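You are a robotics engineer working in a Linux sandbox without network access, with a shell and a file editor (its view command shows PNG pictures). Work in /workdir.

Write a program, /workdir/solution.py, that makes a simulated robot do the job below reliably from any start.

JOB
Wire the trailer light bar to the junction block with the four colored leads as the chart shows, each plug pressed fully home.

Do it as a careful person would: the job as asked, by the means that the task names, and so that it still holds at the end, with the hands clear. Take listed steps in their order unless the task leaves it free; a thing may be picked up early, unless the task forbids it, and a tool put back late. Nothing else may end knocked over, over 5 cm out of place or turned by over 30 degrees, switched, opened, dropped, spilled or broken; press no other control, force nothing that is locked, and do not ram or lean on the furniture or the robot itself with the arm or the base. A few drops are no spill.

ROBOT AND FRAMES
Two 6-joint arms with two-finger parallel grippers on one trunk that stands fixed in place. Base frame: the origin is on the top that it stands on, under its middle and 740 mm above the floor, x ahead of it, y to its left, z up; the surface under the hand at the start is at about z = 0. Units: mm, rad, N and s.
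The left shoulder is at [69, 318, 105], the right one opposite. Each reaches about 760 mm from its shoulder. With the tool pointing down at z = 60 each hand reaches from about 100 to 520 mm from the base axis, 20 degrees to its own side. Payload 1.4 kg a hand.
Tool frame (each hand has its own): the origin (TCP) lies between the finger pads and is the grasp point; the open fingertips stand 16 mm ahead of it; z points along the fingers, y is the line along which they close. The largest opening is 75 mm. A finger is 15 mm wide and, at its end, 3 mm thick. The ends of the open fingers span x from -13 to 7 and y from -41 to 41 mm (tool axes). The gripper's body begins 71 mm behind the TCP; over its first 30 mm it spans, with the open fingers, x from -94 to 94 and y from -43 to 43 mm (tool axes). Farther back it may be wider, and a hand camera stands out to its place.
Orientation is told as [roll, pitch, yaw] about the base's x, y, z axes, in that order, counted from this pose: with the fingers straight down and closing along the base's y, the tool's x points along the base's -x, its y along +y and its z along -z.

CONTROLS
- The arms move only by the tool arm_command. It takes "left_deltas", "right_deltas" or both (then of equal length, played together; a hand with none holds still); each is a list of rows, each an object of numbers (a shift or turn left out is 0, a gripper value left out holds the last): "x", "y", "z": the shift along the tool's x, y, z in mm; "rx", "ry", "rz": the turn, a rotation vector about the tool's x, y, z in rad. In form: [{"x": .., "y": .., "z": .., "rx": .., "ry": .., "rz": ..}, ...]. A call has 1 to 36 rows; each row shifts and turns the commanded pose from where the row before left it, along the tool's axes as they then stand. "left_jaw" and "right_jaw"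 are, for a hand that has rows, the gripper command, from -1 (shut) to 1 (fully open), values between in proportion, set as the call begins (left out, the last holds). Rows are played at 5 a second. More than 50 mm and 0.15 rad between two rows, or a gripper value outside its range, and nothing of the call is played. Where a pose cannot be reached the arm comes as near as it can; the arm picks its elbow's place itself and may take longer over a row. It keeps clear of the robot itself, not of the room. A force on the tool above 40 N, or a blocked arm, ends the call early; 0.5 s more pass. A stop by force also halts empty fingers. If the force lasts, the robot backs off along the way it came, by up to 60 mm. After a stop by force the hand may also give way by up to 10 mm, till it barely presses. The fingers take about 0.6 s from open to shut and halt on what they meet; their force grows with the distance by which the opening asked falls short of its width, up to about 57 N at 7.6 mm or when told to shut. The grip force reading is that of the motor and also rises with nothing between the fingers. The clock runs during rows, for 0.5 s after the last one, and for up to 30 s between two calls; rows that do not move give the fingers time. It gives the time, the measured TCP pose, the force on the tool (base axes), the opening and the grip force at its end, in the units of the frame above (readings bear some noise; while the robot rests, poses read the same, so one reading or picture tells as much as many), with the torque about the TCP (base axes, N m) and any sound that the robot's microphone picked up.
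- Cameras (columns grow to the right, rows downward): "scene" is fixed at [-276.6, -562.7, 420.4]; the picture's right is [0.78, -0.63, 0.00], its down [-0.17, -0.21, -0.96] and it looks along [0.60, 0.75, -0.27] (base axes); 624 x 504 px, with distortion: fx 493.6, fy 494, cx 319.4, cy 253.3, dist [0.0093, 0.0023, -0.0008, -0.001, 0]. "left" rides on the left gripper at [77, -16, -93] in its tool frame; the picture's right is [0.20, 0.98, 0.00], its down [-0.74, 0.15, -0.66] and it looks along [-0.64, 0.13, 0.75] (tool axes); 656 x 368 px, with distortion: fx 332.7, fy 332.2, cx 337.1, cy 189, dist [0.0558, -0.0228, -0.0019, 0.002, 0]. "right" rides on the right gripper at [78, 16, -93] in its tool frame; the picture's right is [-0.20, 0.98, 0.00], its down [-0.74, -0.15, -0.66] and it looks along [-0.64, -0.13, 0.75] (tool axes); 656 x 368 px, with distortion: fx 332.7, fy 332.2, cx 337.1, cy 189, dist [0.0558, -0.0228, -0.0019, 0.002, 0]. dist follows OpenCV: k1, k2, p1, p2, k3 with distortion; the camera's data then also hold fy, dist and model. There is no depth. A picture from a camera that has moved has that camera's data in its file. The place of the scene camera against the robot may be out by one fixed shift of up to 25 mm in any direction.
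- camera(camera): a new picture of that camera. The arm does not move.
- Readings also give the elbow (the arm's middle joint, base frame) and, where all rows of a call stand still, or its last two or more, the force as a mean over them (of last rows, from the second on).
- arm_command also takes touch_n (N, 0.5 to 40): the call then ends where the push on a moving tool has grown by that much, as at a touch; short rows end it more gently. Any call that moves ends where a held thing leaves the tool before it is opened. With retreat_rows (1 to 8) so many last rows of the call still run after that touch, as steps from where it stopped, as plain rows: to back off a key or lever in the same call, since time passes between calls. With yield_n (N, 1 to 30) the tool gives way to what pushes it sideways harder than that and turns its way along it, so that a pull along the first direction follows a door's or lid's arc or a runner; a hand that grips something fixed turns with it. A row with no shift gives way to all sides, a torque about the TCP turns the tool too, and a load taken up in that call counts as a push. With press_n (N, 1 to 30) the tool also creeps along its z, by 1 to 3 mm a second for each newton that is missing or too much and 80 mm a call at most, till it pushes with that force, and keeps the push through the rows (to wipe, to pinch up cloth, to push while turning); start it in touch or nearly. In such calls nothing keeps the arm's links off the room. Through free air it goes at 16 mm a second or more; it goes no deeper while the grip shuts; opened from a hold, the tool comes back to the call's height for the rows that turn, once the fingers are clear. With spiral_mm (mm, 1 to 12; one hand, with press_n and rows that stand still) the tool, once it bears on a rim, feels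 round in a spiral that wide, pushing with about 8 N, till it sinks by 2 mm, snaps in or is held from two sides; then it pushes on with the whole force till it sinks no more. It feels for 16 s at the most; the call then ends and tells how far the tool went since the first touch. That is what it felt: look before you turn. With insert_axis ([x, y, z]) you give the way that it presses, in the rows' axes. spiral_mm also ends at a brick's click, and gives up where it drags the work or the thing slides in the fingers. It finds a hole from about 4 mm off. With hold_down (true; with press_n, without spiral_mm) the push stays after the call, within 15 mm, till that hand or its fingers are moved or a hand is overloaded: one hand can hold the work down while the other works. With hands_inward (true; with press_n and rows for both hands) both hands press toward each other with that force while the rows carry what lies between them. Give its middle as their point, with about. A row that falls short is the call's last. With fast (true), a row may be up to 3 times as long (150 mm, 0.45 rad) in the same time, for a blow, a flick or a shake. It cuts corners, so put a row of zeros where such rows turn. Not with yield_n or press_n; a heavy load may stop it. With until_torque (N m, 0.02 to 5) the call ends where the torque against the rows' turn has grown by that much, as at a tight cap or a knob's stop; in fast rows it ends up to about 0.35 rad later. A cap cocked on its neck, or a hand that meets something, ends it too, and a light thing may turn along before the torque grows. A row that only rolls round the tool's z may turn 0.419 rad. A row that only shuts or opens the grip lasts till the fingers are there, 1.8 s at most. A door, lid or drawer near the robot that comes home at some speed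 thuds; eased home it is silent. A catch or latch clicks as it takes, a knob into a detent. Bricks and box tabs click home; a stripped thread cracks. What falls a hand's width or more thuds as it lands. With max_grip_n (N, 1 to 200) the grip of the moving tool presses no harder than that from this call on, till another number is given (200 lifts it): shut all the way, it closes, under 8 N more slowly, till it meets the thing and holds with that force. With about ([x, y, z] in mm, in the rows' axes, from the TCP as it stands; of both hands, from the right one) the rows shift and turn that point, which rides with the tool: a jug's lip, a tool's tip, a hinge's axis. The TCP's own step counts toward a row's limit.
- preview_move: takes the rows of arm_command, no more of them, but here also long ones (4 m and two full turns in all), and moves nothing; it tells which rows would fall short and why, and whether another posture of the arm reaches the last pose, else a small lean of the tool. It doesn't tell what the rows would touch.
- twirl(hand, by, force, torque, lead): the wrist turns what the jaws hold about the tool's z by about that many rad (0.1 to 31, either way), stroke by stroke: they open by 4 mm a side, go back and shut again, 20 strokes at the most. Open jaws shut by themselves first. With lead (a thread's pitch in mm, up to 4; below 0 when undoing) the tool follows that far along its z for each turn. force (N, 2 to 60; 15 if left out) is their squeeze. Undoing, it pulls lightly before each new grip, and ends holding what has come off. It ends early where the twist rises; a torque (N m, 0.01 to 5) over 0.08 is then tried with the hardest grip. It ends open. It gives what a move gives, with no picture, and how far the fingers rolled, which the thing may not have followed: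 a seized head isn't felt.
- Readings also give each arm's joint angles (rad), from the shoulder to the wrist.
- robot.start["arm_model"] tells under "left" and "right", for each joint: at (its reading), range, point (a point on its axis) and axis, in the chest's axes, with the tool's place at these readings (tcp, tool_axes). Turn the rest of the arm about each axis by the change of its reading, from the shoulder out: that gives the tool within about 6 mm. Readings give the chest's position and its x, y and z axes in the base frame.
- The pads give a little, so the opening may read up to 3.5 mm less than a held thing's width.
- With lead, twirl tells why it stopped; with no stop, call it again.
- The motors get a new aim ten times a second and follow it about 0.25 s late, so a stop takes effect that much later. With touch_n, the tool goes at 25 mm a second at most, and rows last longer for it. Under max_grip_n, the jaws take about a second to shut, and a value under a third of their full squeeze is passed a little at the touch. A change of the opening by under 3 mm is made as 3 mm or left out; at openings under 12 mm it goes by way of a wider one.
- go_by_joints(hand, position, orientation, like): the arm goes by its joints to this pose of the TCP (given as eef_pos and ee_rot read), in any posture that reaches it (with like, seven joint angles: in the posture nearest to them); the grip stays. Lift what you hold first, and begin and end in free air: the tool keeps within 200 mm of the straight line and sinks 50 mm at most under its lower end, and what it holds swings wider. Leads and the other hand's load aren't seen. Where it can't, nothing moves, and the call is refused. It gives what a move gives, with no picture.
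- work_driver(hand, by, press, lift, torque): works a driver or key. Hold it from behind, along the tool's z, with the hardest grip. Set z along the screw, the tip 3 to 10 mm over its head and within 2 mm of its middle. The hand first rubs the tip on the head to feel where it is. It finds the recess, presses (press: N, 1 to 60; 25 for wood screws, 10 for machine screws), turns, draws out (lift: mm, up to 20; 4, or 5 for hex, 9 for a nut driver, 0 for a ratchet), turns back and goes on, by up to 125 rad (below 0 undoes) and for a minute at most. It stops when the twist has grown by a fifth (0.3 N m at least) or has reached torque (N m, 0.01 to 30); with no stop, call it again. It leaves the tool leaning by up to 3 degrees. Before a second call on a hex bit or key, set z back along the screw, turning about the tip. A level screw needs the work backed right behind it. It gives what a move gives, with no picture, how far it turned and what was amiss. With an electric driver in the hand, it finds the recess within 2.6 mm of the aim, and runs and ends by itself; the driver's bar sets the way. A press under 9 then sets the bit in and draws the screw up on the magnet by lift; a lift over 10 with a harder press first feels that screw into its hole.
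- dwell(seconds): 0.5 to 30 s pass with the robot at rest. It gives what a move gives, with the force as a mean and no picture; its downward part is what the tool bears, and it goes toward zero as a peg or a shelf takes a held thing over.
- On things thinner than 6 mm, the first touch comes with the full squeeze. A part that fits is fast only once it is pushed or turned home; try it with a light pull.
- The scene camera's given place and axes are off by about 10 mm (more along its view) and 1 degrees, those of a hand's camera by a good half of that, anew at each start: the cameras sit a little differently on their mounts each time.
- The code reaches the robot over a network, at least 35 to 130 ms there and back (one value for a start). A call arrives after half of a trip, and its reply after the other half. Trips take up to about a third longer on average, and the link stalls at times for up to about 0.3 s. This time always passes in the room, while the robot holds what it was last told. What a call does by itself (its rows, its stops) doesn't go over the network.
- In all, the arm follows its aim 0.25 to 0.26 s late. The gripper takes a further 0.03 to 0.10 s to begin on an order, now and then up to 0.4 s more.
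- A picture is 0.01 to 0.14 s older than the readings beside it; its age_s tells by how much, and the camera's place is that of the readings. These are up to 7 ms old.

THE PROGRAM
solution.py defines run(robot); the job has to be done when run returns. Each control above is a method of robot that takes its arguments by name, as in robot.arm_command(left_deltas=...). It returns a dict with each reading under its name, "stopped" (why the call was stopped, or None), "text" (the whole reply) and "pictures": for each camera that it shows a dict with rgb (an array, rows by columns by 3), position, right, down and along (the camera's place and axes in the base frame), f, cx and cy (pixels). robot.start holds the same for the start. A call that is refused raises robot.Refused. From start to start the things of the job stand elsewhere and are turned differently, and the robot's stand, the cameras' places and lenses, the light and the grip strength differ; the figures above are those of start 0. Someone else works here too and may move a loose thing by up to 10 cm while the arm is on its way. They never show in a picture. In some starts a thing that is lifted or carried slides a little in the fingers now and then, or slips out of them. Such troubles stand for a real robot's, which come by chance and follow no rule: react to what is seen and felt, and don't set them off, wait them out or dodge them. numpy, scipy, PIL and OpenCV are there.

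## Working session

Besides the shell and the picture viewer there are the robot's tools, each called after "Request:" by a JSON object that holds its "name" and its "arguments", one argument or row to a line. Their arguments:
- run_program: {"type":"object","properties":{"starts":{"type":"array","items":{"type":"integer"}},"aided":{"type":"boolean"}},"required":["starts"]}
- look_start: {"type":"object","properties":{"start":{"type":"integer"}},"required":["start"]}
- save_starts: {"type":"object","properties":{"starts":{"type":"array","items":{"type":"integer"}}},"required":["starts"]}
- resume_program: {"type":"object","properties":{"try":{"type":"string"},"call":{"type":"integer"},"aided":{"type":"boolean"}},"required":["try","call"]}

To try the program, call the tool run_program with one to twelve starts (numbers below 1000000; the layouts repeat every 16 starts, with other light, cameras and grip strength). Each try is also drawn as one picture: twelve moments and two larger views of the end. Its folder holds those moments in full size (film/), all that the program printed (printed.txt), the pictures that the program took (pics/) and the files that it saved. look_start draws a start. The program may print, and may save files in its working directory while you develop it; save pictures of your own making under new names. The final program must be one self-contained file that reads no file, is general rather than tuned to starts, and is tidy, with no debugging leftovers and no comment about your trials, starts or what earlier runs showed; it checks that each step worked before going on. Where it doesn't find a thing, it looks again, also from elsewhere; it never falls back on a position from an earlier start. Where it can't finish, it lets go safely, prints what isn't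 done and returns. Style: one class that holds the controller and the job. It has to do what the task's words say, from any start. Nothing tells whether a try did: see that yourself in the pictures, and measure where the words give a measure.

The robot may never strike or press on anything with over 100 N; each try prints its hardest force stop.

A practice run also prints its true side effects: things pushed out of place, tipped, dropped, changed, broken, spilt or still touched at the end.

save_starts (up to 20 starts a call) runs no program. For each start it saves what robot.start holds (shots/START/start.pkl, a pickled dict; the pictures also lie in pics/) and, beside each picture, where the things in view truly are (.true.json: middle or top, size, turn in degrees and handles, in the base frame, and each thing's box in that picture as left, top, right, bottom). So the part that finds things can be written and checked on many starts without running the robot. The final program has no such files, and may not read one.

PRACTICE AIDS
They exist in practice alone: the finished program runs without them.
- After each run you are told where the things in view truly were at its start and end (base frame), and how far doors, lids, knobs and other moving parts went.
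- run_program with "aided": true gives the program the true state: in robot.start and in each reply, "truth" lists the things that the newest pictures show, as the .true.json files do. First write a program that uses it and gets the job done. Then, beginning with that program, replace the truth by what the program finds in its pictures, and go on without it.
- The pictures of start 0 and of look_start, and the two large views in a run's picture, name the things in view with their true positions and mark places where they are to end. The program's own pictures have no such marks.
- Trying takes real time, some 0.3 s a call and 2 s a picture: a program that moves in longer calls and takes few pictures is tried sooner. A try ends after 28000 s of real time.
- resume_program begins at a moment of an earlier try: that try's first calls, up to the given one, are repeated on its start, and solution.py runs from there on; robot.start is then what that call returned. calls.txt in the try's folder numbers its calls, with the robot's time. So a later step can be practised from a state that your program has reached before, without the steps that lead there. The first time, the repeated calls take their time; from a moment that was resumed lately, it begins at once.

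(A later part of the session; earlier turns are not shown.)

```bash
cd /workdir && sed -n 800,1130p solution.py
```

```text
        points = np.stack([x, y, np.zeros(x.shape)], -1)
        points[..., 2] = self.surface(points) + 7
        pixels = self.project(points, camera)
        valid = self.in_picture(pixels) & (unit(points - camera[0])[..., 2] < -0.55) & (np.hypot(x, y) > 60)
        valid &= (points[..., 2] > self.fixture[0][2] + 25) == raised
        if colour == "white":
            valid &= self.to_fixture(points)[..., 0] < BAR_FRONT - 4
        top = sample(cv2.GaussianBlur(like * (1 - hidden), (0, 0), 1), pixels) * valid
        core = cv2.GaussianBlur(top, (0, 0), 2.0)
        score = core - cv2.GaussianBlur(top, (0, 0), 8.0)
        peaks = np.argwhere((core > 0.55) & (score > 0.25) & (score == cv2.dilate(score, np.ones((9, 9)))))

        def attempt(middle, direction):
            fit, overlap = self.fit_plug(like, hidden, camera,
                                         lambda x: (middle + x[:3], self.lying(direction + x[3], x[4])),
                                         [8, 8, 0.5, 0.4, 0.03], (3.0, 1.8, 0.8))
            return overlap, middle + fit[:3], direction + fit[3]

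        def best_of(fits):
            return max(fits, key=lambda fit: fit[0])

        found = []
        for i, j in sorted(peaks, key=lambda p: -score[tuple(p)])[:8]:
            start = points[i, j]
            offsets = points[..., :2] - start[:2]
            weight = top * np.exp(-(offsets ** 2).sum(-1) / 500)
            axis = np.angle((weight * (offsets @ [1, 1j]) ** 2).sum()) / 2
            best = best_of(attempt(start, axis + swing) for swing in (0, np.pi))
            if 0.4 < best[0] < 0.8:
                best = best_of([best] + [attempt(start, axis + swing) for swing in (0.9, 2.2, -0.9, -2.2)])
            if best[0] > 0.5:
                best = best_of([best, attempt(best[1], best[2] + np.pi)])
            found.append(best)
        plugs = []
        for overlap, middle, direction in sorted(found, key=lambda fit: -fit[0]):
            ends = self.project(middle + np.outer([-12, 0, 12], heading(direction)), camera)
            whole = self.in_picture(ends).all() and not sample(hidden, ends).any() and self.clear_of_arm(view, middle)
            if whole and overlap > 0.66 and all(np.linalg.norm(middle - other[1]) > 12 for other in plugs):
                plugs.append((overlap, middle, direction))
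        return plugs

    @staticmethod
    def outline(ball, axes, eye):
        """Points on the edges of plugs, given by the middle of the pin's round end, and the edges' normals."""
        ball, (front, side, axis) = ball[:, None], np.moveaxis(axes[:, None], -1, 0)
        sight = unit(ball - eye)
        across = unit(np.cross(side, sight))
        upper = 7 * front * np.sign((sight * axis).sum(-1, keepdims=True))
        far = np.sign((sight * side).sum(-1, keepdims=True))
        nose, rear = ball - (BALL - SHOULDER_Z) * axis, ball - (BALL + SHOULDER_Z) * axis
        arc = np.linspace(-1.35, 1.35, 7)[:, None]
        outward = np.cos(arc) * across + np.sin(arc) * side
        edges = [(ball + PIN_RADIUS * outward, outward),
                 (nose + upper + np.c_[[-5, -4, -3, 3, 4, 5]] * side, across),
                 (rear - upper + np.c_[[-5.5, -5, 5, 5.5]] * side, across),
                 (rear + upper + np.c_[[-4.5, -2, 2, 4.5]] * side, across)]
        for sign in (-1, 1):
            edges.append((rear - np.c_[[5.5, 7.5, 9.3]] * axis + sign * np.c_[[3.4, 3.05, 2.7]] * side, sign * side))
            edges.append((nose - np.c_[[1.5, 3.5, 5.5]] * axis + sign * (7 * side + 5 * far * front), sign * side))
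        return (np.concatenate([points for points, _ in edges], 1),
                np.concatenate([np.broadcast_to(normals, points.shape) for points, normals in edges], 1))

    def match_edges(self, view, camera, pose_of, guess, spread):
        """Fits a plug's edges to a picture; gives the unknowns and the edges' strength, from 0 to 1."""
        image = np.log(cv2.GaussianBlur(view["rgb"], (0, 0), 0.7) + 12)

        def strength(x):
            points, normals = self.outline(*pose_of(x), camera[0])
            reach = np.linalg.norm(points - camera[0], axis=-1, keepdims=True) / 300 * normals
            inner, outer = (cv2.remap(image, self.project(points + step, camera).astype(np.float32), None,
                                      cv2.INTER_LINEAR, borderMode=cv2.BORDER_REPLICATE) for step in (-reach, reach))
            contrast = np.linalg.norm(inner - outer, axis=-1)
            return (contrast / (contrast + 0.3)).mean(1)

        x = guess + 1.3 * np.multiply(spread, self.random.normal(size=(12000, len(guess))))
        for shrink in (0.3, 0.12, 0.05, 0):
            merit = 130 * strength(x) - (((x - guess) / spread) ** 2).sum(1)
            x = np.repeat(x[np.argsort(-merit)[:40]], 60, 0)
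            x += shrink * np.multiply(spread, self.random.normal(size=x.shape))
        return x[0], strength(x[:1])[0]

    def confirm(self, view, middle, direction):
        """A lying plug's middle and direction from its edges, and their strength."""
        def pose_of(x):
            return np.c_[x[:, :2], np.full(len(x), middle[2])] + BALL * heading(x[:, 2]), self.lying(x[:, 2])

        fit, strength = self.match_edges(view, self.camera(view), pose_of, np.r_[middle[:2], direction], [3, 3, 0.08])
        return np.r_[fit[:2], middle[2]], fit[2], strength

    def pale_merit(self, view, middles, axes):
        """How much lying plugs look like a white one, by their plain face and their edges; NaN where hidden."""
        camera, light = self.camera(view), np.log(cv2.GaussianBlur(view["rgb"][..., 1], (0, 0), 0.7) + 12)
        face = self.project(middles[:, None] + FACE @ np.swapaxes(axes, 1, 2), camera)
        shown = (self.in_picture(face, 25) & (sample(self.hiding_mask(view, True), face) == 0)).all(1)
        shown &= unit(middles - camera[0])[:, 2] < -0.6
        merit = np.full(len(middles), np.nan)
        merit[shown] = (0.8 * (sample(self.likeness(view, "white"), face[shown]).mean(1) - 1)
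                        - 1.5 * abs(np.diff(sample(light, face[shown, :15]).reshape(-1, 3, 5))).mean((1, 2)))
        plain = merit > -0.3
        points, normals = self.outline(middles[plain] + BALL * axes[plain, :, 2], axes[plain], camera[0])
        reach = np.linalg.norm(points - camera[0], axis=-1, keepdims=True) / 300 * normals
        across, along = (np.subtract(*sample(light, self.project(np.stack([points - step, points + step]), camera)))
                         for step in (reach, np.cross(unit(points - camera[0]), reach)))
        flank = np.arange(points.shape[1]) > 20
        contrast = np.maximum(abs(across) * np.where(flank & (across < 0), 0.3, 1) - abs(along), 0)
        merit[plain] += (contrast / (contrast + 0.08)).mean(1)
        return np.maximum(merit, 0)

    def find_pale_plugs(self, views):
        """Yields the likeliest places of a white plug on the white bar, against how the bar looked at first."""
        u, v, angles = np.mgrid[80:186:2, -190:191:2, 0:360:12]
        middles = self.from_fixture(np.c_[u.ravel(), v.ravel(), np.full(u.size, 35)])
        directions = np.radians(angles.ravel())
        axes = self.lying(directions)

        def pooled(views):
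            total, count = np.full(u.size, 0.4), np.full(u.size, 2)
            for view in views:
                merit = self.pale_merit(view, middles, axes)
                nearby = maximum_filter(np.nan_to_num(merit).reshape(u.shape), 3).ravel()
                total += np.nan_to_num(0.2 * merit + 0.8 * nearby)
                count += ~np.isnan(merit)
            return total / count

        score = pooled(views) - 0.5 * np.maximum(pooled(self.first_views) - 0.1, 0)
        while score.max() > 0.25:
            k = score.argmax()
            yield middles[k], directions[k]
            score[np.linalg.norm(middles - middles[k], axis=1) < 15] = 0

    @staticmethod
    def held(hold):
        """The pin's round end and the plug's axes in the tool frame.

        A hold is x, y and z of that end, and the plug's angle from the fingers toward the camera.
        """
        return hold[..., :3], turn(hold[..., 3:] * [0, 1, 0])

    def has_colour(self, view, hold, colour):
        """Tells whether the held plug is of that colour, allowing for glints and the fingers' shade."""
        ball, axes = self.held(hold)
        y, z = grid([-3, 0, 3], [0, 4, 8, 11])
        pixels = self.project(ball + np.c_[np.full(len(y), 7), y, z - BALL] @ axes.T, self.mount)
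        tint = [np.median(sample(plane, pixels)) for plane in self.tints(view)[:2]]
        misses = {name: np.hypot(*np.subtract(tint, TINTS[name])) for name in CHART}
        return misses[colour] < 2 * min(misses.values()) + 0.06

    def see_hold(self, view, guess, spread):
        return self.match_edges(view, self.mount, self.held, guess, spread)

    # ------------------------------------------------------- finding the work

    def view_of(self, target, distance, jaw=None, transit=TRANSIT, **options):
        self.travel(self.vantage(np.asarray(target, float), distance, **options), transit, jaw)
        return self.look()

    def survey(self):
        """Finds the fixture and calibrates arm and camera on the sockets' rings."""
        views = []
        for x, y, azimuth in ((320, 250, -120), (320, 250, 120), (350, 100, 150), (350, 400, -150), (250, 250, 180)):
            views.append(self.view_of((x, y, 20), 330, FULL, azimuth=np.radians(azimuth)))
            if self.learn(views[-1]):
                break
        else:
            raise Trouble("the block and the bar were not found")
        for u, v, distance, azimuth, tilt in ((70, 70, 280, -90, 35), (0, 0, 200, -120, -10), (158, 0, 230, 180, -15),
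                                              (0, 0, 200, 120, -10), (70, -70, 280, 90, 35), (60, 0, 330, 120, 30)):
            views.append(self.view_of(self.from_fixture([u, v, 30]), distance, azimuth=np.radians(azimuth),
                                      tilt=np.radians(tilt), height=100))
            self.learn(views[-1])
        self.tips = self.find_fingertips(views)
        self.adjust()
        self.learn_bench(views)
        self.first_views = views
        for view in views:
            self.note_plugs(view)

    def note_plugs(self, view, near=None):
        """Remembers the loose plugs that a view shows, and gives them by colour."""
        found = {}
        for colour, names in CHART.items():
            count = sum(name not in self.seated for name in names)
            plugs = self.find_plugs(view, colour, near) if count else []
            found[colour] = [plug[1:] for plug in plugs if self.tries_at(plug[1]) < 5][:count]
            older = [old for old in self.loose[colour]
                     if all(np.linalg.norm(old[0] - new[0]) > 12 for new in found[colour])]
            self.loose[colour] = (found[colour] + older)[:count]
        return found

    def search(self, colour):
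        """Yields the loose plugs of a colour, view by view: first those on the bench, then those on the fixture.

        Each view is aimed where a plug is likeliest to lie, given what the views before it have shown.
        """
        u, v = grid(np.arange(-240, 181, 15), np.arange(-480, 481, 15))
        spots = self.from_fixture(np.c_[u, v, np.zeros(len(u))])
        spots[:, 2] = self.surface(spots) + 7
        known = [middle for middle, _ in self.loose[colour]]
        odds = np.exp(-(u / 170) ** 2 - (v / 350) ** 2) * np.where(spots[:, 2] > 25, 0.3, 1)
        for middle in known:
            odds *= 1 + 30 * np.exp(-((spots - middle) ** 2).sum(1) / 90 ** 2)
        for name in CHART[colour]:
            if name in self.seated:
                odds *= np.linalg.norm(spots - self.socket(name), axis=1) < LEAD_LENGTH
        odds *= box_distance(spots - SHOULDER * [1, 1, 0], np.array([-34, -103, -50]), np.array([34, 103, 99])) > 7
        for step in 8 * heading(np.arange(8) * np.pi / 4):
            odds *= abs(self.surface(spots + step) + 7 - spots[:, 2]) < 10
        for name in self.seated:
            odds *= np.linalg.norm(spots - self.socket(name), axis=1) > 25
        nearness = np.exp(-((u[:, None] - u) ** 2 + (v[:, None] - v) ** 2) / 50 ** 2)
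        views = []
        for count in range(16):
            k = (odds * (nearness @ odds)).argmax()
            odds *= 1 - 0.7 * nearness[k] ** 3
            target = np.mean(known, 0) if known and not count else spots[k]
            try:
                views.append(self.view_of(target, 290, OPEN, height=150))
            except Trouble:
                continue
            yield self.note_plugs(views[-1])[colour]
            odds[self.shows(views[-1], spots)] *= 0.08
        if colour == "white":
            yield from ([plug] for plug in self.find_pale_plugs(views) if self.tries_at(plug[0]) < 2)
        for view in views:
            plugs = [plug[1:] for plug in self.find_plugs(view, colour, raised=True) if plug[0] > 0.72]
            yield [plug for plug in plugs if self.tries_at(plug[0]) < 2 and self.confirm(view, *plug)[2] > 0.43]

    def tries_at(self, middle, way=None):
        return sum(way in (None, other) and np.linalg.norm(spot - middle) < 15 for spot, other in self.tried)

    def other_plugs(self, points, middle):
        """How far points are from the known loose plugs, apart from the one at middle."""
        gaps = [segment_distance(points, other - 20 * heading(direction), other + 20 * heading(direction)) - 7
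                for plugs in self.loose.values() for other, direction in plugs if np.linalg.norm(other - middle) > 12]
        return np.min(gaps + [np.full(points.shape[:-1], 999.0)], 0)

    # ----------------------------------------------------------- taking a plug

    def off_walls(self, middle):
        """A plug that seems to reach into a wall is tilted by its lead, and lies farther out."""
        local = self.to_fixture(middle)
        for box in SOLIDS[SOLIDS[:, 4] > local[2] + 10]:
            away = local[:2] - np.clip(local[:2], box[[0, 2]], box[[1, 3]])
            local[:2] += away * max(8.5 / (np.linalg.norm(away) + 1e-6) - 1, 0)
        return self.from_fixture(local)

    def plan_grasp(self, middle, direction, way):
        """The best pose in which to take a lying plug in that way, or None."""
        middle, jaw = self.off_walls(middle), way.jaw
        swings, backs, tilts, leans, shifts = grid([0, 0.2, -0.2, 0.4, -0.4], *way[3:])
        axes = hand_frame(direction + way.quarter * np.pi / 2 + swings, tilts, leans)
        place = middle + np.outer(shifts, heading(direction + np.pi / 2)) - np.outer(backs, heading(direction))
        corners = np.array([[x, y * (jaw / 2 - 4), 16] for x in (6, -7) for y in (-1, 1)]) - PINCH
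        place[:, 2] = middle[2] - (2 if way.quarter % 2 else 7) - (axes @ corners.T)[:, 2].min(1)
        doubt = self.tries_at(middle, way)
        cost = way.cost + (2 * (0.5 - tilts) if way == BY_BODY else abs(tilts)) + doubt * (2.5 + 3 * abs(tilts))
        cost += 2 * abs(swings) + 2 * abs(leans) + 0.08 * abs(shifts) + 0.03 * (backs - way.backs[0])
        good = np.ones(len(cost), bool)
        for rise in (50, 20, 2):
            q = inverse(place + rise * UP - axes @ PINCH, axes)
            good[good] = self.feasible(q[good], jaw, room=0.5, body=4, margin=0.03)
        if not good.any():
            return None
        centres, radii = self.spheres(*forward(q[good]), jaw)
        gaps = self.room_gaps(q[good], jaw) + 99 * (middle[2] > 20) * (radii <= 3.5)
        gaps = np.minimum(gaps, self.other_plugs(centres, middle) - radii)
        cost = cost[good] + 6 * ramp(gaps / (2.5 + 0.3 * radii), 1, -0.4).max(1)
        cost += 5 * ramp(self.body_clearance(q[good], jaw), 14, 4) ** 2
        k = np.flatnonzero(good)[cost.argmin()]
        return SimpleNamespace(cost=cost.min(), middle=middle, direction=direction, way=way,
                               place=place[k], axes=axes[k], tilt=tilts[k])

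    def best_grasp(self, middle, direction, favoured=None):
        grasps = [self.plan_grasp(middle, direction, way) for way in WAYS]
        return min(filter(None, grasps), key=lambda grasp: grasp.cost - (grasp.way == favoured), default=None)

    def choose(self, colour):
        """The grasp to make next. Of two plugs, the one farther out goes first, as it would be pushed farther still."""
        for plugs in self.search(colour):
            grasps = list(filter(None, (self.best_grasp(*plug) for plug in plugs)))
            if grasps:
                return min(grasps, key=lambda grasp: grasp.cost - 0.04 * abs(self.to_fixture(grasp.middle)[0] + 20))
        return None

    def approach(self, colour, grasp):
        """Comes down over a lying plug, looking at it twice on the way; gives the grasp as it then stands."""
        for rise in (50, 22):
            turning = np.linalg.norm(turn_between(self.pose()[1], grasp.axes)) > 0.6
            self.travel(inverse(grasp.place + 50 * UP - grasp.axes @ PINCH, grasp.axes),
                        TRANSIT if rise == 50 or turning else 0, grasp.way.jaw)
            if rise < 50 and not self.follow(self.line(grasp.place + rise * UP, grasp.axes, PINCH, step=8)):
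                raise Trouble(f"the hand was stopped above the {colour} plug")
            view, middle, direction = self.look(), grasp.middle, grasp.direction
            raised = middle[2] > 20
            if rise == 50 and not raised:
                self.note_plugs(view, middle)
            plugs = self.find_plugs(view, colour, near=middle, raised=raised)
            plugs = [(place, way) for overlap, place, way in plugs if np.linalg.norm(place - middle) < 20
                     and (overlap > 0.8 or abs(wrap(way - direction)) < 0.5)]
            if plugs:
                middle, direction = min(plugs, key=lambda plug: np.linalg.norm(plug[0] - grasp.middle))
            else:
                *seen, strength = self.confirm(view, middle, direction)
                if strength > (0.43 if raised else 0.33):
                    middle, direction = seen
                elif rise == 50 and not self.tries_at(middle):
                    raise Trouble(f"the {colour} plug is not where it was")
            renewed = (self.best_grasp if rise == 50 else self.plan_grasp)(middle, direction, grasp.way)
            if renewed is None and not self.tries_at(grasp.middle):
                raise Trouble(f"the {colour} plug is out of reach")
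            grasp = renewed or grasp
        return grasp

    def close_on(self, grasp):
        """Shuts the fingers on a plug. One that its twisted lead holds on edge is taken higher and pressed flat."""
        floor, axes = self.where(PINCH) + 5 * grasp.tilt * heading(grasp.direction), grasp.axes
        self.grip(0, force=14, pause=5)
        for lift in (5.3, 6.5):
            if self.holding() and self.opening() > FLAT:
                self.grip(OPEN, pause=1)
                self.follow(inverse(floor + np.outer([6, 12, 12, 9, lift + 1.5, lift], UP) - axes @ PINCH, axes))
                self.grip(0, force=12, pause=5)
                self.push(floor, axes, PINCH, 15)
                self.grip(0, force=1)
                self.unload()
                self.grip(0, force=14)

    def pick(self, colour, grasp):
        """Takes a lying plug and lifts it backward, so that a lead that lies across it slides off."""
        try:
            grasp = self.approach(colour, grasp)
```

```bash
cd /workdir && sed -n 1130,1440p solution.py
```

```text
            grasp = self.approach(colour, grasp)
        finally:
            self.tried.append((grasp.middle, grasp.way))
        place, axes, self.way, by_ends = grasp.place, grasp.axes, grasp.way, grasp.way.quarter % 2
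        self.follow(self.line(place + 15 * UP, axes, PINCH))
        self.follow(self.line(place - (0.5 if by_ends else 2.5) * UP, axes, PINCH, step=6), free=False)
        if self.where(PINCH)[2] > place[2] + 4 and not by_ends:
            self.push(place, axes, PINCH, 7)
        if self.where(PINCH)[2] > place[2] + (7.5 if by_ends else 5.5):
            raise Trouble(f"the hand did not get down to the {colour} plug")
        if by_ends or self.by_cord():
            self.grip(0, force=14, pause=6)
        else:
            self.close_on(grasp)
        if not self.holding():
            raise Trouble(f"the {colour} plug was missed")
        self.loose[colour] = [plug for plug in self.loose[colour] if np.linalg.norm(plug[0] - grasp.middle) > 12]
        centre, angle = (PINCH + (grasp.middle - place) @ axes) * [1, 0, 1], np.pi / 2 - grasp.tilt
        self.hold = np.r_[centre + BALL * np.array([np.sin(angle), 0, np.cos(angle)]), angle]
        backs = place + 35 * UP - np.outer([25, 12, 0], heading(grasp.direction))
        free = self.feasible(inverse(backs - axes @ PINCH, axes), self.opening(), room=6, body=4, margin=0.03)
        self.follow(self.line(backs[free.argmax() if free.any() else -1], axes, PINCH, step=12))

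    def by_cord(self):
        return self.way.backs[0] > SHOULDER_Z

    def holding(self):
        return (1.5 if self.by_cord() else 11) < self.opening() < 35

    def check_hold(self, colour, guess, spread, view=None):
        if not self.holding():
            raise Trouble(f"the {colour} plug slipped out")
        view = view or self.look()
        hold, strength = self.see_hold(view, guess, spread)
        if strength < 0.36 or self.opening() > FLAT + 0.4:
            raise Trouble(f"the {colour} plug does not sit well in the fingers")
        self.hold = hold
        if not self.has_colour(view, hold, colour):
            raise Trouble(f"the plug in the fingers is not {colour}")
        return hold

    def carry(self, goal):
        """Moves a held plug: low for a short way with little turning, else above the other leads."""
        (position, axes), (end, end_axes) = self.pose(), forward(goal)
        near = np.linalg.norm((end - position)[:2]) < 130 and np.linalg.norm(turn_between(axes, end_axes)) < 0.9
        self.travel(goal, 80 if near else TRANSIT)

    def lay_down(self, colour):
        """Lays the held plug on a free part of the bench, turned so that it is easy to take."""
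        ball, plug_axes = self.held(self.hold)
        pinch, twist, jaw = ball - BALL * plug_axes[:, 2], self.way.quarter * np.pi / 2, self.way.jaw
        here, side = self.where(pinch), self.pose()[1][:, 1]
        pointing = np.arctan2(side[1], side[0]) + np.pi / 2 - twist
        u, v, directions = grid(np.arange(-160, 61, 20), np.arange(-340, 341, 20), np.radians(np.arange(0, 360, 20)))
        places = self.from_fixture(np.c_[u, v, np.full(len(u), 9)])
        good = np.min([box_distance(np.c_[u, v], box[[0, 2]], box[[1, 3]]) for box in SOLIDS], 0) > 38
        good &= self.other_plugs(places, here) > 30
        for name in CHART[colour]:
            if name in self.seated:
                good &= np.linalg.norm(places - self.socket(name), axis=1) < 330
        axes = hand_frame(directions + twist, np.clip(np.pi / 2 - self.hold[3], -0.4, 0.5))
        for frames, back in ((hand_frame(directions, 0.35), 0), (axes, 0), (axes, 40)):
            q = inverse(places + back * (0.6 * UP - heading(directions)) - frames @ pinch, frames)
            good[good] = self.feasible(q[good], jaw, room=3, body=15, margin=0.05 if frames is axes else 0.25)
        if not good.any():
            raise Trouble("there is no place to lay the plug")
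        swing = wrap(directions - pointing)
        miss = places - here - (40 + 40 * abs(swing))[:, None] * heading(directions - swing / 2)
        cost = np.linalg.norm(miss, axis=1) + 30 * abs(swing)
        for spot, _ in self.tried:
            cost += 40 * ramp(np.linalg.norm(places - spot, axis=1), 60, 20)
        k = np.flatnonzero(good)[cost[good].argmin()]
        self.carry(q[k])
        self.follow(self.line(places[k] + 8 * max(0, 1 - self.hold[3]) * UP, axes[k], pinch, step=10), free=False)
        self.let_go()
        self.loose[colour].insert(0, (places[k], directions[k]))

    def let_go(self):
        self.unload()
        self.grip(max(OPEN, min(self.opening() + 12, WIDE)), pause=2)
        self.hold = None

    # ------------------------------------------------------ standing a plug up

    def plan_pivot(self, hold):
        """A joint path to an end wall of the block and round the pin, that place, and the way the fingers push.

        The pin creeps up the wall on the way, so that its friction helps the plug to turn.
        """
        ball, plug_axes = self.held(hold)
        heel, t = ball - HEEL * plug_axes[:, 2], np.r_[0, 0, np.linspace(0, 1, 12)]
        plans = []
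        for side, u, ease in zip(*grid([-1, 1], [-34, 9], [0, 0.12, 0.24])):
            inward = -side * self.fixture[1][:, 1]
            wall = self.from_fixture([u, side * BLOCK_END, 0])
            tilt = min(np.clip(0.8 - hold[3], -0.5, 0) + ease, 0)
            axes = hand_frame(np.arctan2(inward[1], inward[0]), (1 - t) * tilt)
            last = np.arcsin(np.clip((axes[-1] @ (NAIL - heel) @ inward - PIN_RADIUS) / HEEL, 0, 0.8))
            slants = (1 - t) * (hold[3] + tilt) + t * last
            places = (wall - np.outer(PIN_RADIUS + HEEL * np.sin(slants), inward) + axes @ (NAIL - heel)
                      + np.outer(5 + 6.5 * ramp(t, 0, 0.6) + HEEL * np.cos(slants), UP))
            places[:2] += np.outer([15, 7], 0.5 * UP - inward)
            places[:, 2] = np.minimum(places[:, 2], wall[2] + 35)
            path = inverse(places - axes @ NAIL, axes)
            if (self.joint_margin(path) > 0.03).all() and self.body_clearance(path, 14).min() > 6:
                gap = self.room_gaps(path, 14)[:, :len(HAND)].min()
                crowded = self.other_plugs(wall - np.outer([8, 25], inward), self.where(PINCH)).min() < 12
                cost = (np.linalg.norm(wall - self.where(PINCH)) / 30 + abs(path[0, 5] - self.joints()[5]) / 2
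                        + 10 * max(slants[0] - 0.8, 0) + ease + 8 * ramp(gap, 9, -4) + 2 * crowded + 2 * (u > 0))
                plans.append((cost, path, wall, inward))
        if not plans:
            raise Trouble("the ends of the block are out of reach")
        return min(plans, key=lambda plan: plan[0])[1:]

    def stand_up(self, colour):
        """Turns the plug in the slackened fingers by easing its pin against an end wall of the block."""
        path, wall, inward = self.plan_pivot(self.hold)
        self.carry(path[0])
        self.follow(path[1:2], jaw=0, force=1, pause=5)
        push = self.deflection(path[-1], NAIL, inward)
        self.follow(path[2:] + np.outer(2.5 * ramp(np.arange(12), 0, 2), push), free=False)
        unturned = ramp((wall - self.where(NAIL)) @ inward, 5, 20)
        self.grip(0, force=200)
        self.unload()
        self.follow(self.line(self.where(NAIL) - 22 * inward + 30 * UP, None, NAIL, step=12))
        hold = self.check_hold(colour, UPRIGHT + unturned * (self.hold - UPRIGHT),
                               np.array([1.5, 0.5, 3, 0.13]) + unturned * np.array([3, 0, 2, 0.1]))
        ball, plug_axes = self.held(hold)
        return hold[3] < 0.62 and (ball - NAIL) @ plug_axes[:, 2] > BALL - SHOULDER_Z + 1.5

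    # ------------------------------------------------------------ plugging in

    def plan_insertion(self, name, hold, avoid):
        """The tool axes that hold the plug upright over a socket, with room to press and a view of the hole."""
        hole, ball = self.socket(name), hold[:3]
        azimuths = np.radians(np.arange(0, 360, 5))
        axes = hand_frame(azimuths, -hold[3])
        good = np.ones(len(azimuths), bool)
        for rise, margin in ((40, 0.03), (18, 0.06), (-8, 0.1)):
            q = inverse(hole + rise * UP - axes @ ball, axes)
            good[good] = self.feasible(q[good], OPEN, room=2, body=10, margin=margin)
        pressed = q[good] + 34 * self.deflection(q[good], ball, -UP)
        good[good] = (self.joint_margin(pressed) > 0.02) & (self.body_clearance(pressed, 14) > 6)
        if not good.any():
            raise Trouble(f"socket {name} is out of reach")
        q, axes, azimuths = q[good], axes[good], azimuths[good]
        cost = 0.5 * abs(q[:, 5] - self.joints()[5]) + ramp(self.room_clearance(q, OPEN), 15, 0)
        eyes = hole + 18 * UP + axes @ (self.mount[0] - ball)
        for other in self.seated:
            for z in (15, 35, 60):
                cost += 0.6 * ramp(segment_distance(self.socket(other) + z * UP, eyes, hole), 26, 12)
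        for azimuth in avoid:
            cost += 1.5 * ramp(abs(wrap(azimuths - azimuth)), 0.7, 0)
        k = cost.argmin()
        avoid.append(azimuths[k])
        return axes[k]

    def probe(self, place, axes, ball, depth):
        """Lowers the pin lightly on a place of a socket; gives the height at which it comes to rest."""
        self.follow(np.vstack([self.line(place + 10 * UP, axes, ball, step=6),
                               [inverse(place + z * UP - axes @ ball, axes) for z in (8, 6)]]))
        self.follow(self.line(place - depth * UP, axes, ball, step=2.5), free=False)
        return self.where(ball)[2] - PIN_RADIUS - place[2]

    def rise(self, ball, height):
        place = self.where(ball)
        self.follow(self.line(np.r_[place[:2], height], None, ball, step=6))

    def press(self, axes, ball, hole):
        """Presses the entered plug down until it snaps, rocking it if it is stiff; tells whether it did.

        Then the grip is eased until the fingers slide down the plug, which lets it settle squarely on its shoulder.
        """
        bottom = np.r_[self.where(ball)[:2], hole[2] - (BALL - SHOULDER_Z)]
        self.heard = ""
        for force, rock in ((21, 0), (28, 0), (34, 0), (34, 0.05), (38, 0.07)):
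            for twist in rock * heading(np.arange(4 if rock else 1) * np.pi / 2):
                self.push(bottom, axes @ turn(twist), ball, force)
            if "snap" in self.heard:
                break
        if "snap" in self.heard and any(self.push(bottom, axes, ball, force) for force in (34, 31, 28)):
            level = self.where(ball)[2]
            for squeeze in (27, 22, 18, 15):
                if self.where(ball)[2] > level - 3:
                    self.grip(0, force=squeeze)
        self.unload()
        return "snap" in self.heard

    def insert(self, colour, name, hold, avoid):
        """Feels for the socket's top, then for its hole, and presses the plug in; tells whether the pin entered."""
        axes, hole = self.plan_insertion(name, hold, avoid), self.socket(name)
        self.travel(inverse(hole + 18 * UP - axes @ hold[:3], axes))
        view = self.look()
        ball = self.check_hold(colour, hold, [0.8, 0.3, 1.2, 0.04], view)[:3]
        ring = self.trace_ring(self.yellowness(view["rgb"]), self.camera(view), hole, least=0.45)
        if ring is not None:
            hole = ring[0]
        ahead = unit(axes[:, 0] * [1, 1, 0])
        aside = np.cross(UP, ahead)
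        height = self.probe(hole + 7 * aside, axes, ball, 2) + TOUCH_GIVE
        sight = unit(ball - self.mount[0])
        ball = ball - height * sight / (axes @ sight)[2]
        entered = False
        for x, y in FEELERS if abs(height) < 4 else ():
            self.rise(ball, hole[2] + 9)
            if not self.holding():
                raise Trouble(f"the {colour} plug slipped out")
            entered = self.probe(hole + x * ahead + y * aside, axes, ball, 5.5) < -2
            if entered:
                break
        if entered and self.press(axes, ball, hole):
            self.grip(OPEN, pause=2)
            self.hold, self.seated[name] = None, colour
        self.rise(ball, hole[2] + 38)
        return entered

    # ----------------------------------------------------------------- the job

    def connect(self, colour, name, grasp):
        """One go at a connection. A plug that can't be taken the right way is only moved to a better place."""
        self.pick(colour, grasp)
        if self.way != BY_BODY:
            self.lay_down(colour)
            return
        ball, plug_axes = self.held(self.check_hold(colour, self.hold + [0, 0, 1, 0], [3.5, 0.5, 1.5, 0.07]))
        if (ball - HEEL * plug_axes[:, 2])[0] < -14:
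            raise Trouble(f"the {colour} plug is held too near its pin")
        if not any(self.stand_up(colour) for _ in range(2)):
            raise Trouble(f"the {colour} plug did not stand up")
        avoid = []
        if not any(self.insert(colour, name, self.hold, avoid) for _ in range(3)):
            raise Trouble(f"the {colour} plug did not find socket {name}")
        if name not in self.seated:
            raise Trouble(f"the {colour} plug did not snap into socket {name}")

    def recover(self, colour):
        """Frees the hand after a setback, laying down what it holds."""
        try:
            if self.hold is not None and self.holding():
                self.lay_down(colour)
                return
        except Trouble:
            pass
        if self.hold is not None:
            self.loose[colour].append((self.where(PINCH) * [1, 1, 0] + 7 * UP, 0.0))
        self.let_go()

    def work(self):
        for colour, name in ORDER:
            self.tried = []
            for _ in range(8):
                grasp = name not in self.seated and self.choose(colour)
                if not grasp:
                    break
                try:
                    self.connect(colour, name, grasp)
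                except Trouble as trouble:
                    self.report(trouble)
                    self.recover(colour)

    def inspect(self):
        """Looks over all sockets; one whose whole ring shows is empty."""
        for u, v, azimuth in ((0, 0, 120), (158, 100, 130), (158, -100, -130), (0, 0, -120)):
            try:
                view = self.view_of(self.from_fixture([u, v, SOCKET_Z]), 320, transit=OVERHEAD,
                                    azimuth=np.radians(azimuth), tilt=0.3, height=OVERHEAD - 25)
            except Trouble:
                continue
            yellow, camera = self.yellowness(view["rgb"]), self.camera(view)
            for name in list(self.seated):
                if self.trace_ring(yellow, camera, self.socket(name), least=0.85) is not None:
                    self.report(f"socket {name} is empty again")
                    del self.seated[name]

    def withdraw(self):
        """Opens the hand and parks it above and beside the work."""
        self.let_go()
        for _ in range(3):
            try:
                return self.travel(PARK + self.offset, OVERHEAD)
            except Trouble as trouble:
                self.report(trouble)

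    def report(self, trouble):
        print(trouble)

    def run(self):
        try:
            self.survey()
            for _ in range(3):
                self.work()
                self.inspect()
                if len(self.seated) == len(SOCKETS):
                    break
        except (Trouble, self.robot.Refused) as trouble:
            self.report(trouble)
        self.withdraw()
        for colour, name in ORDER:
            if name not in self.seated:
                print(f"Not done: the {colour} plug is not in socket {name}.")


def run(robot):
    Wiring(robot).run()
```

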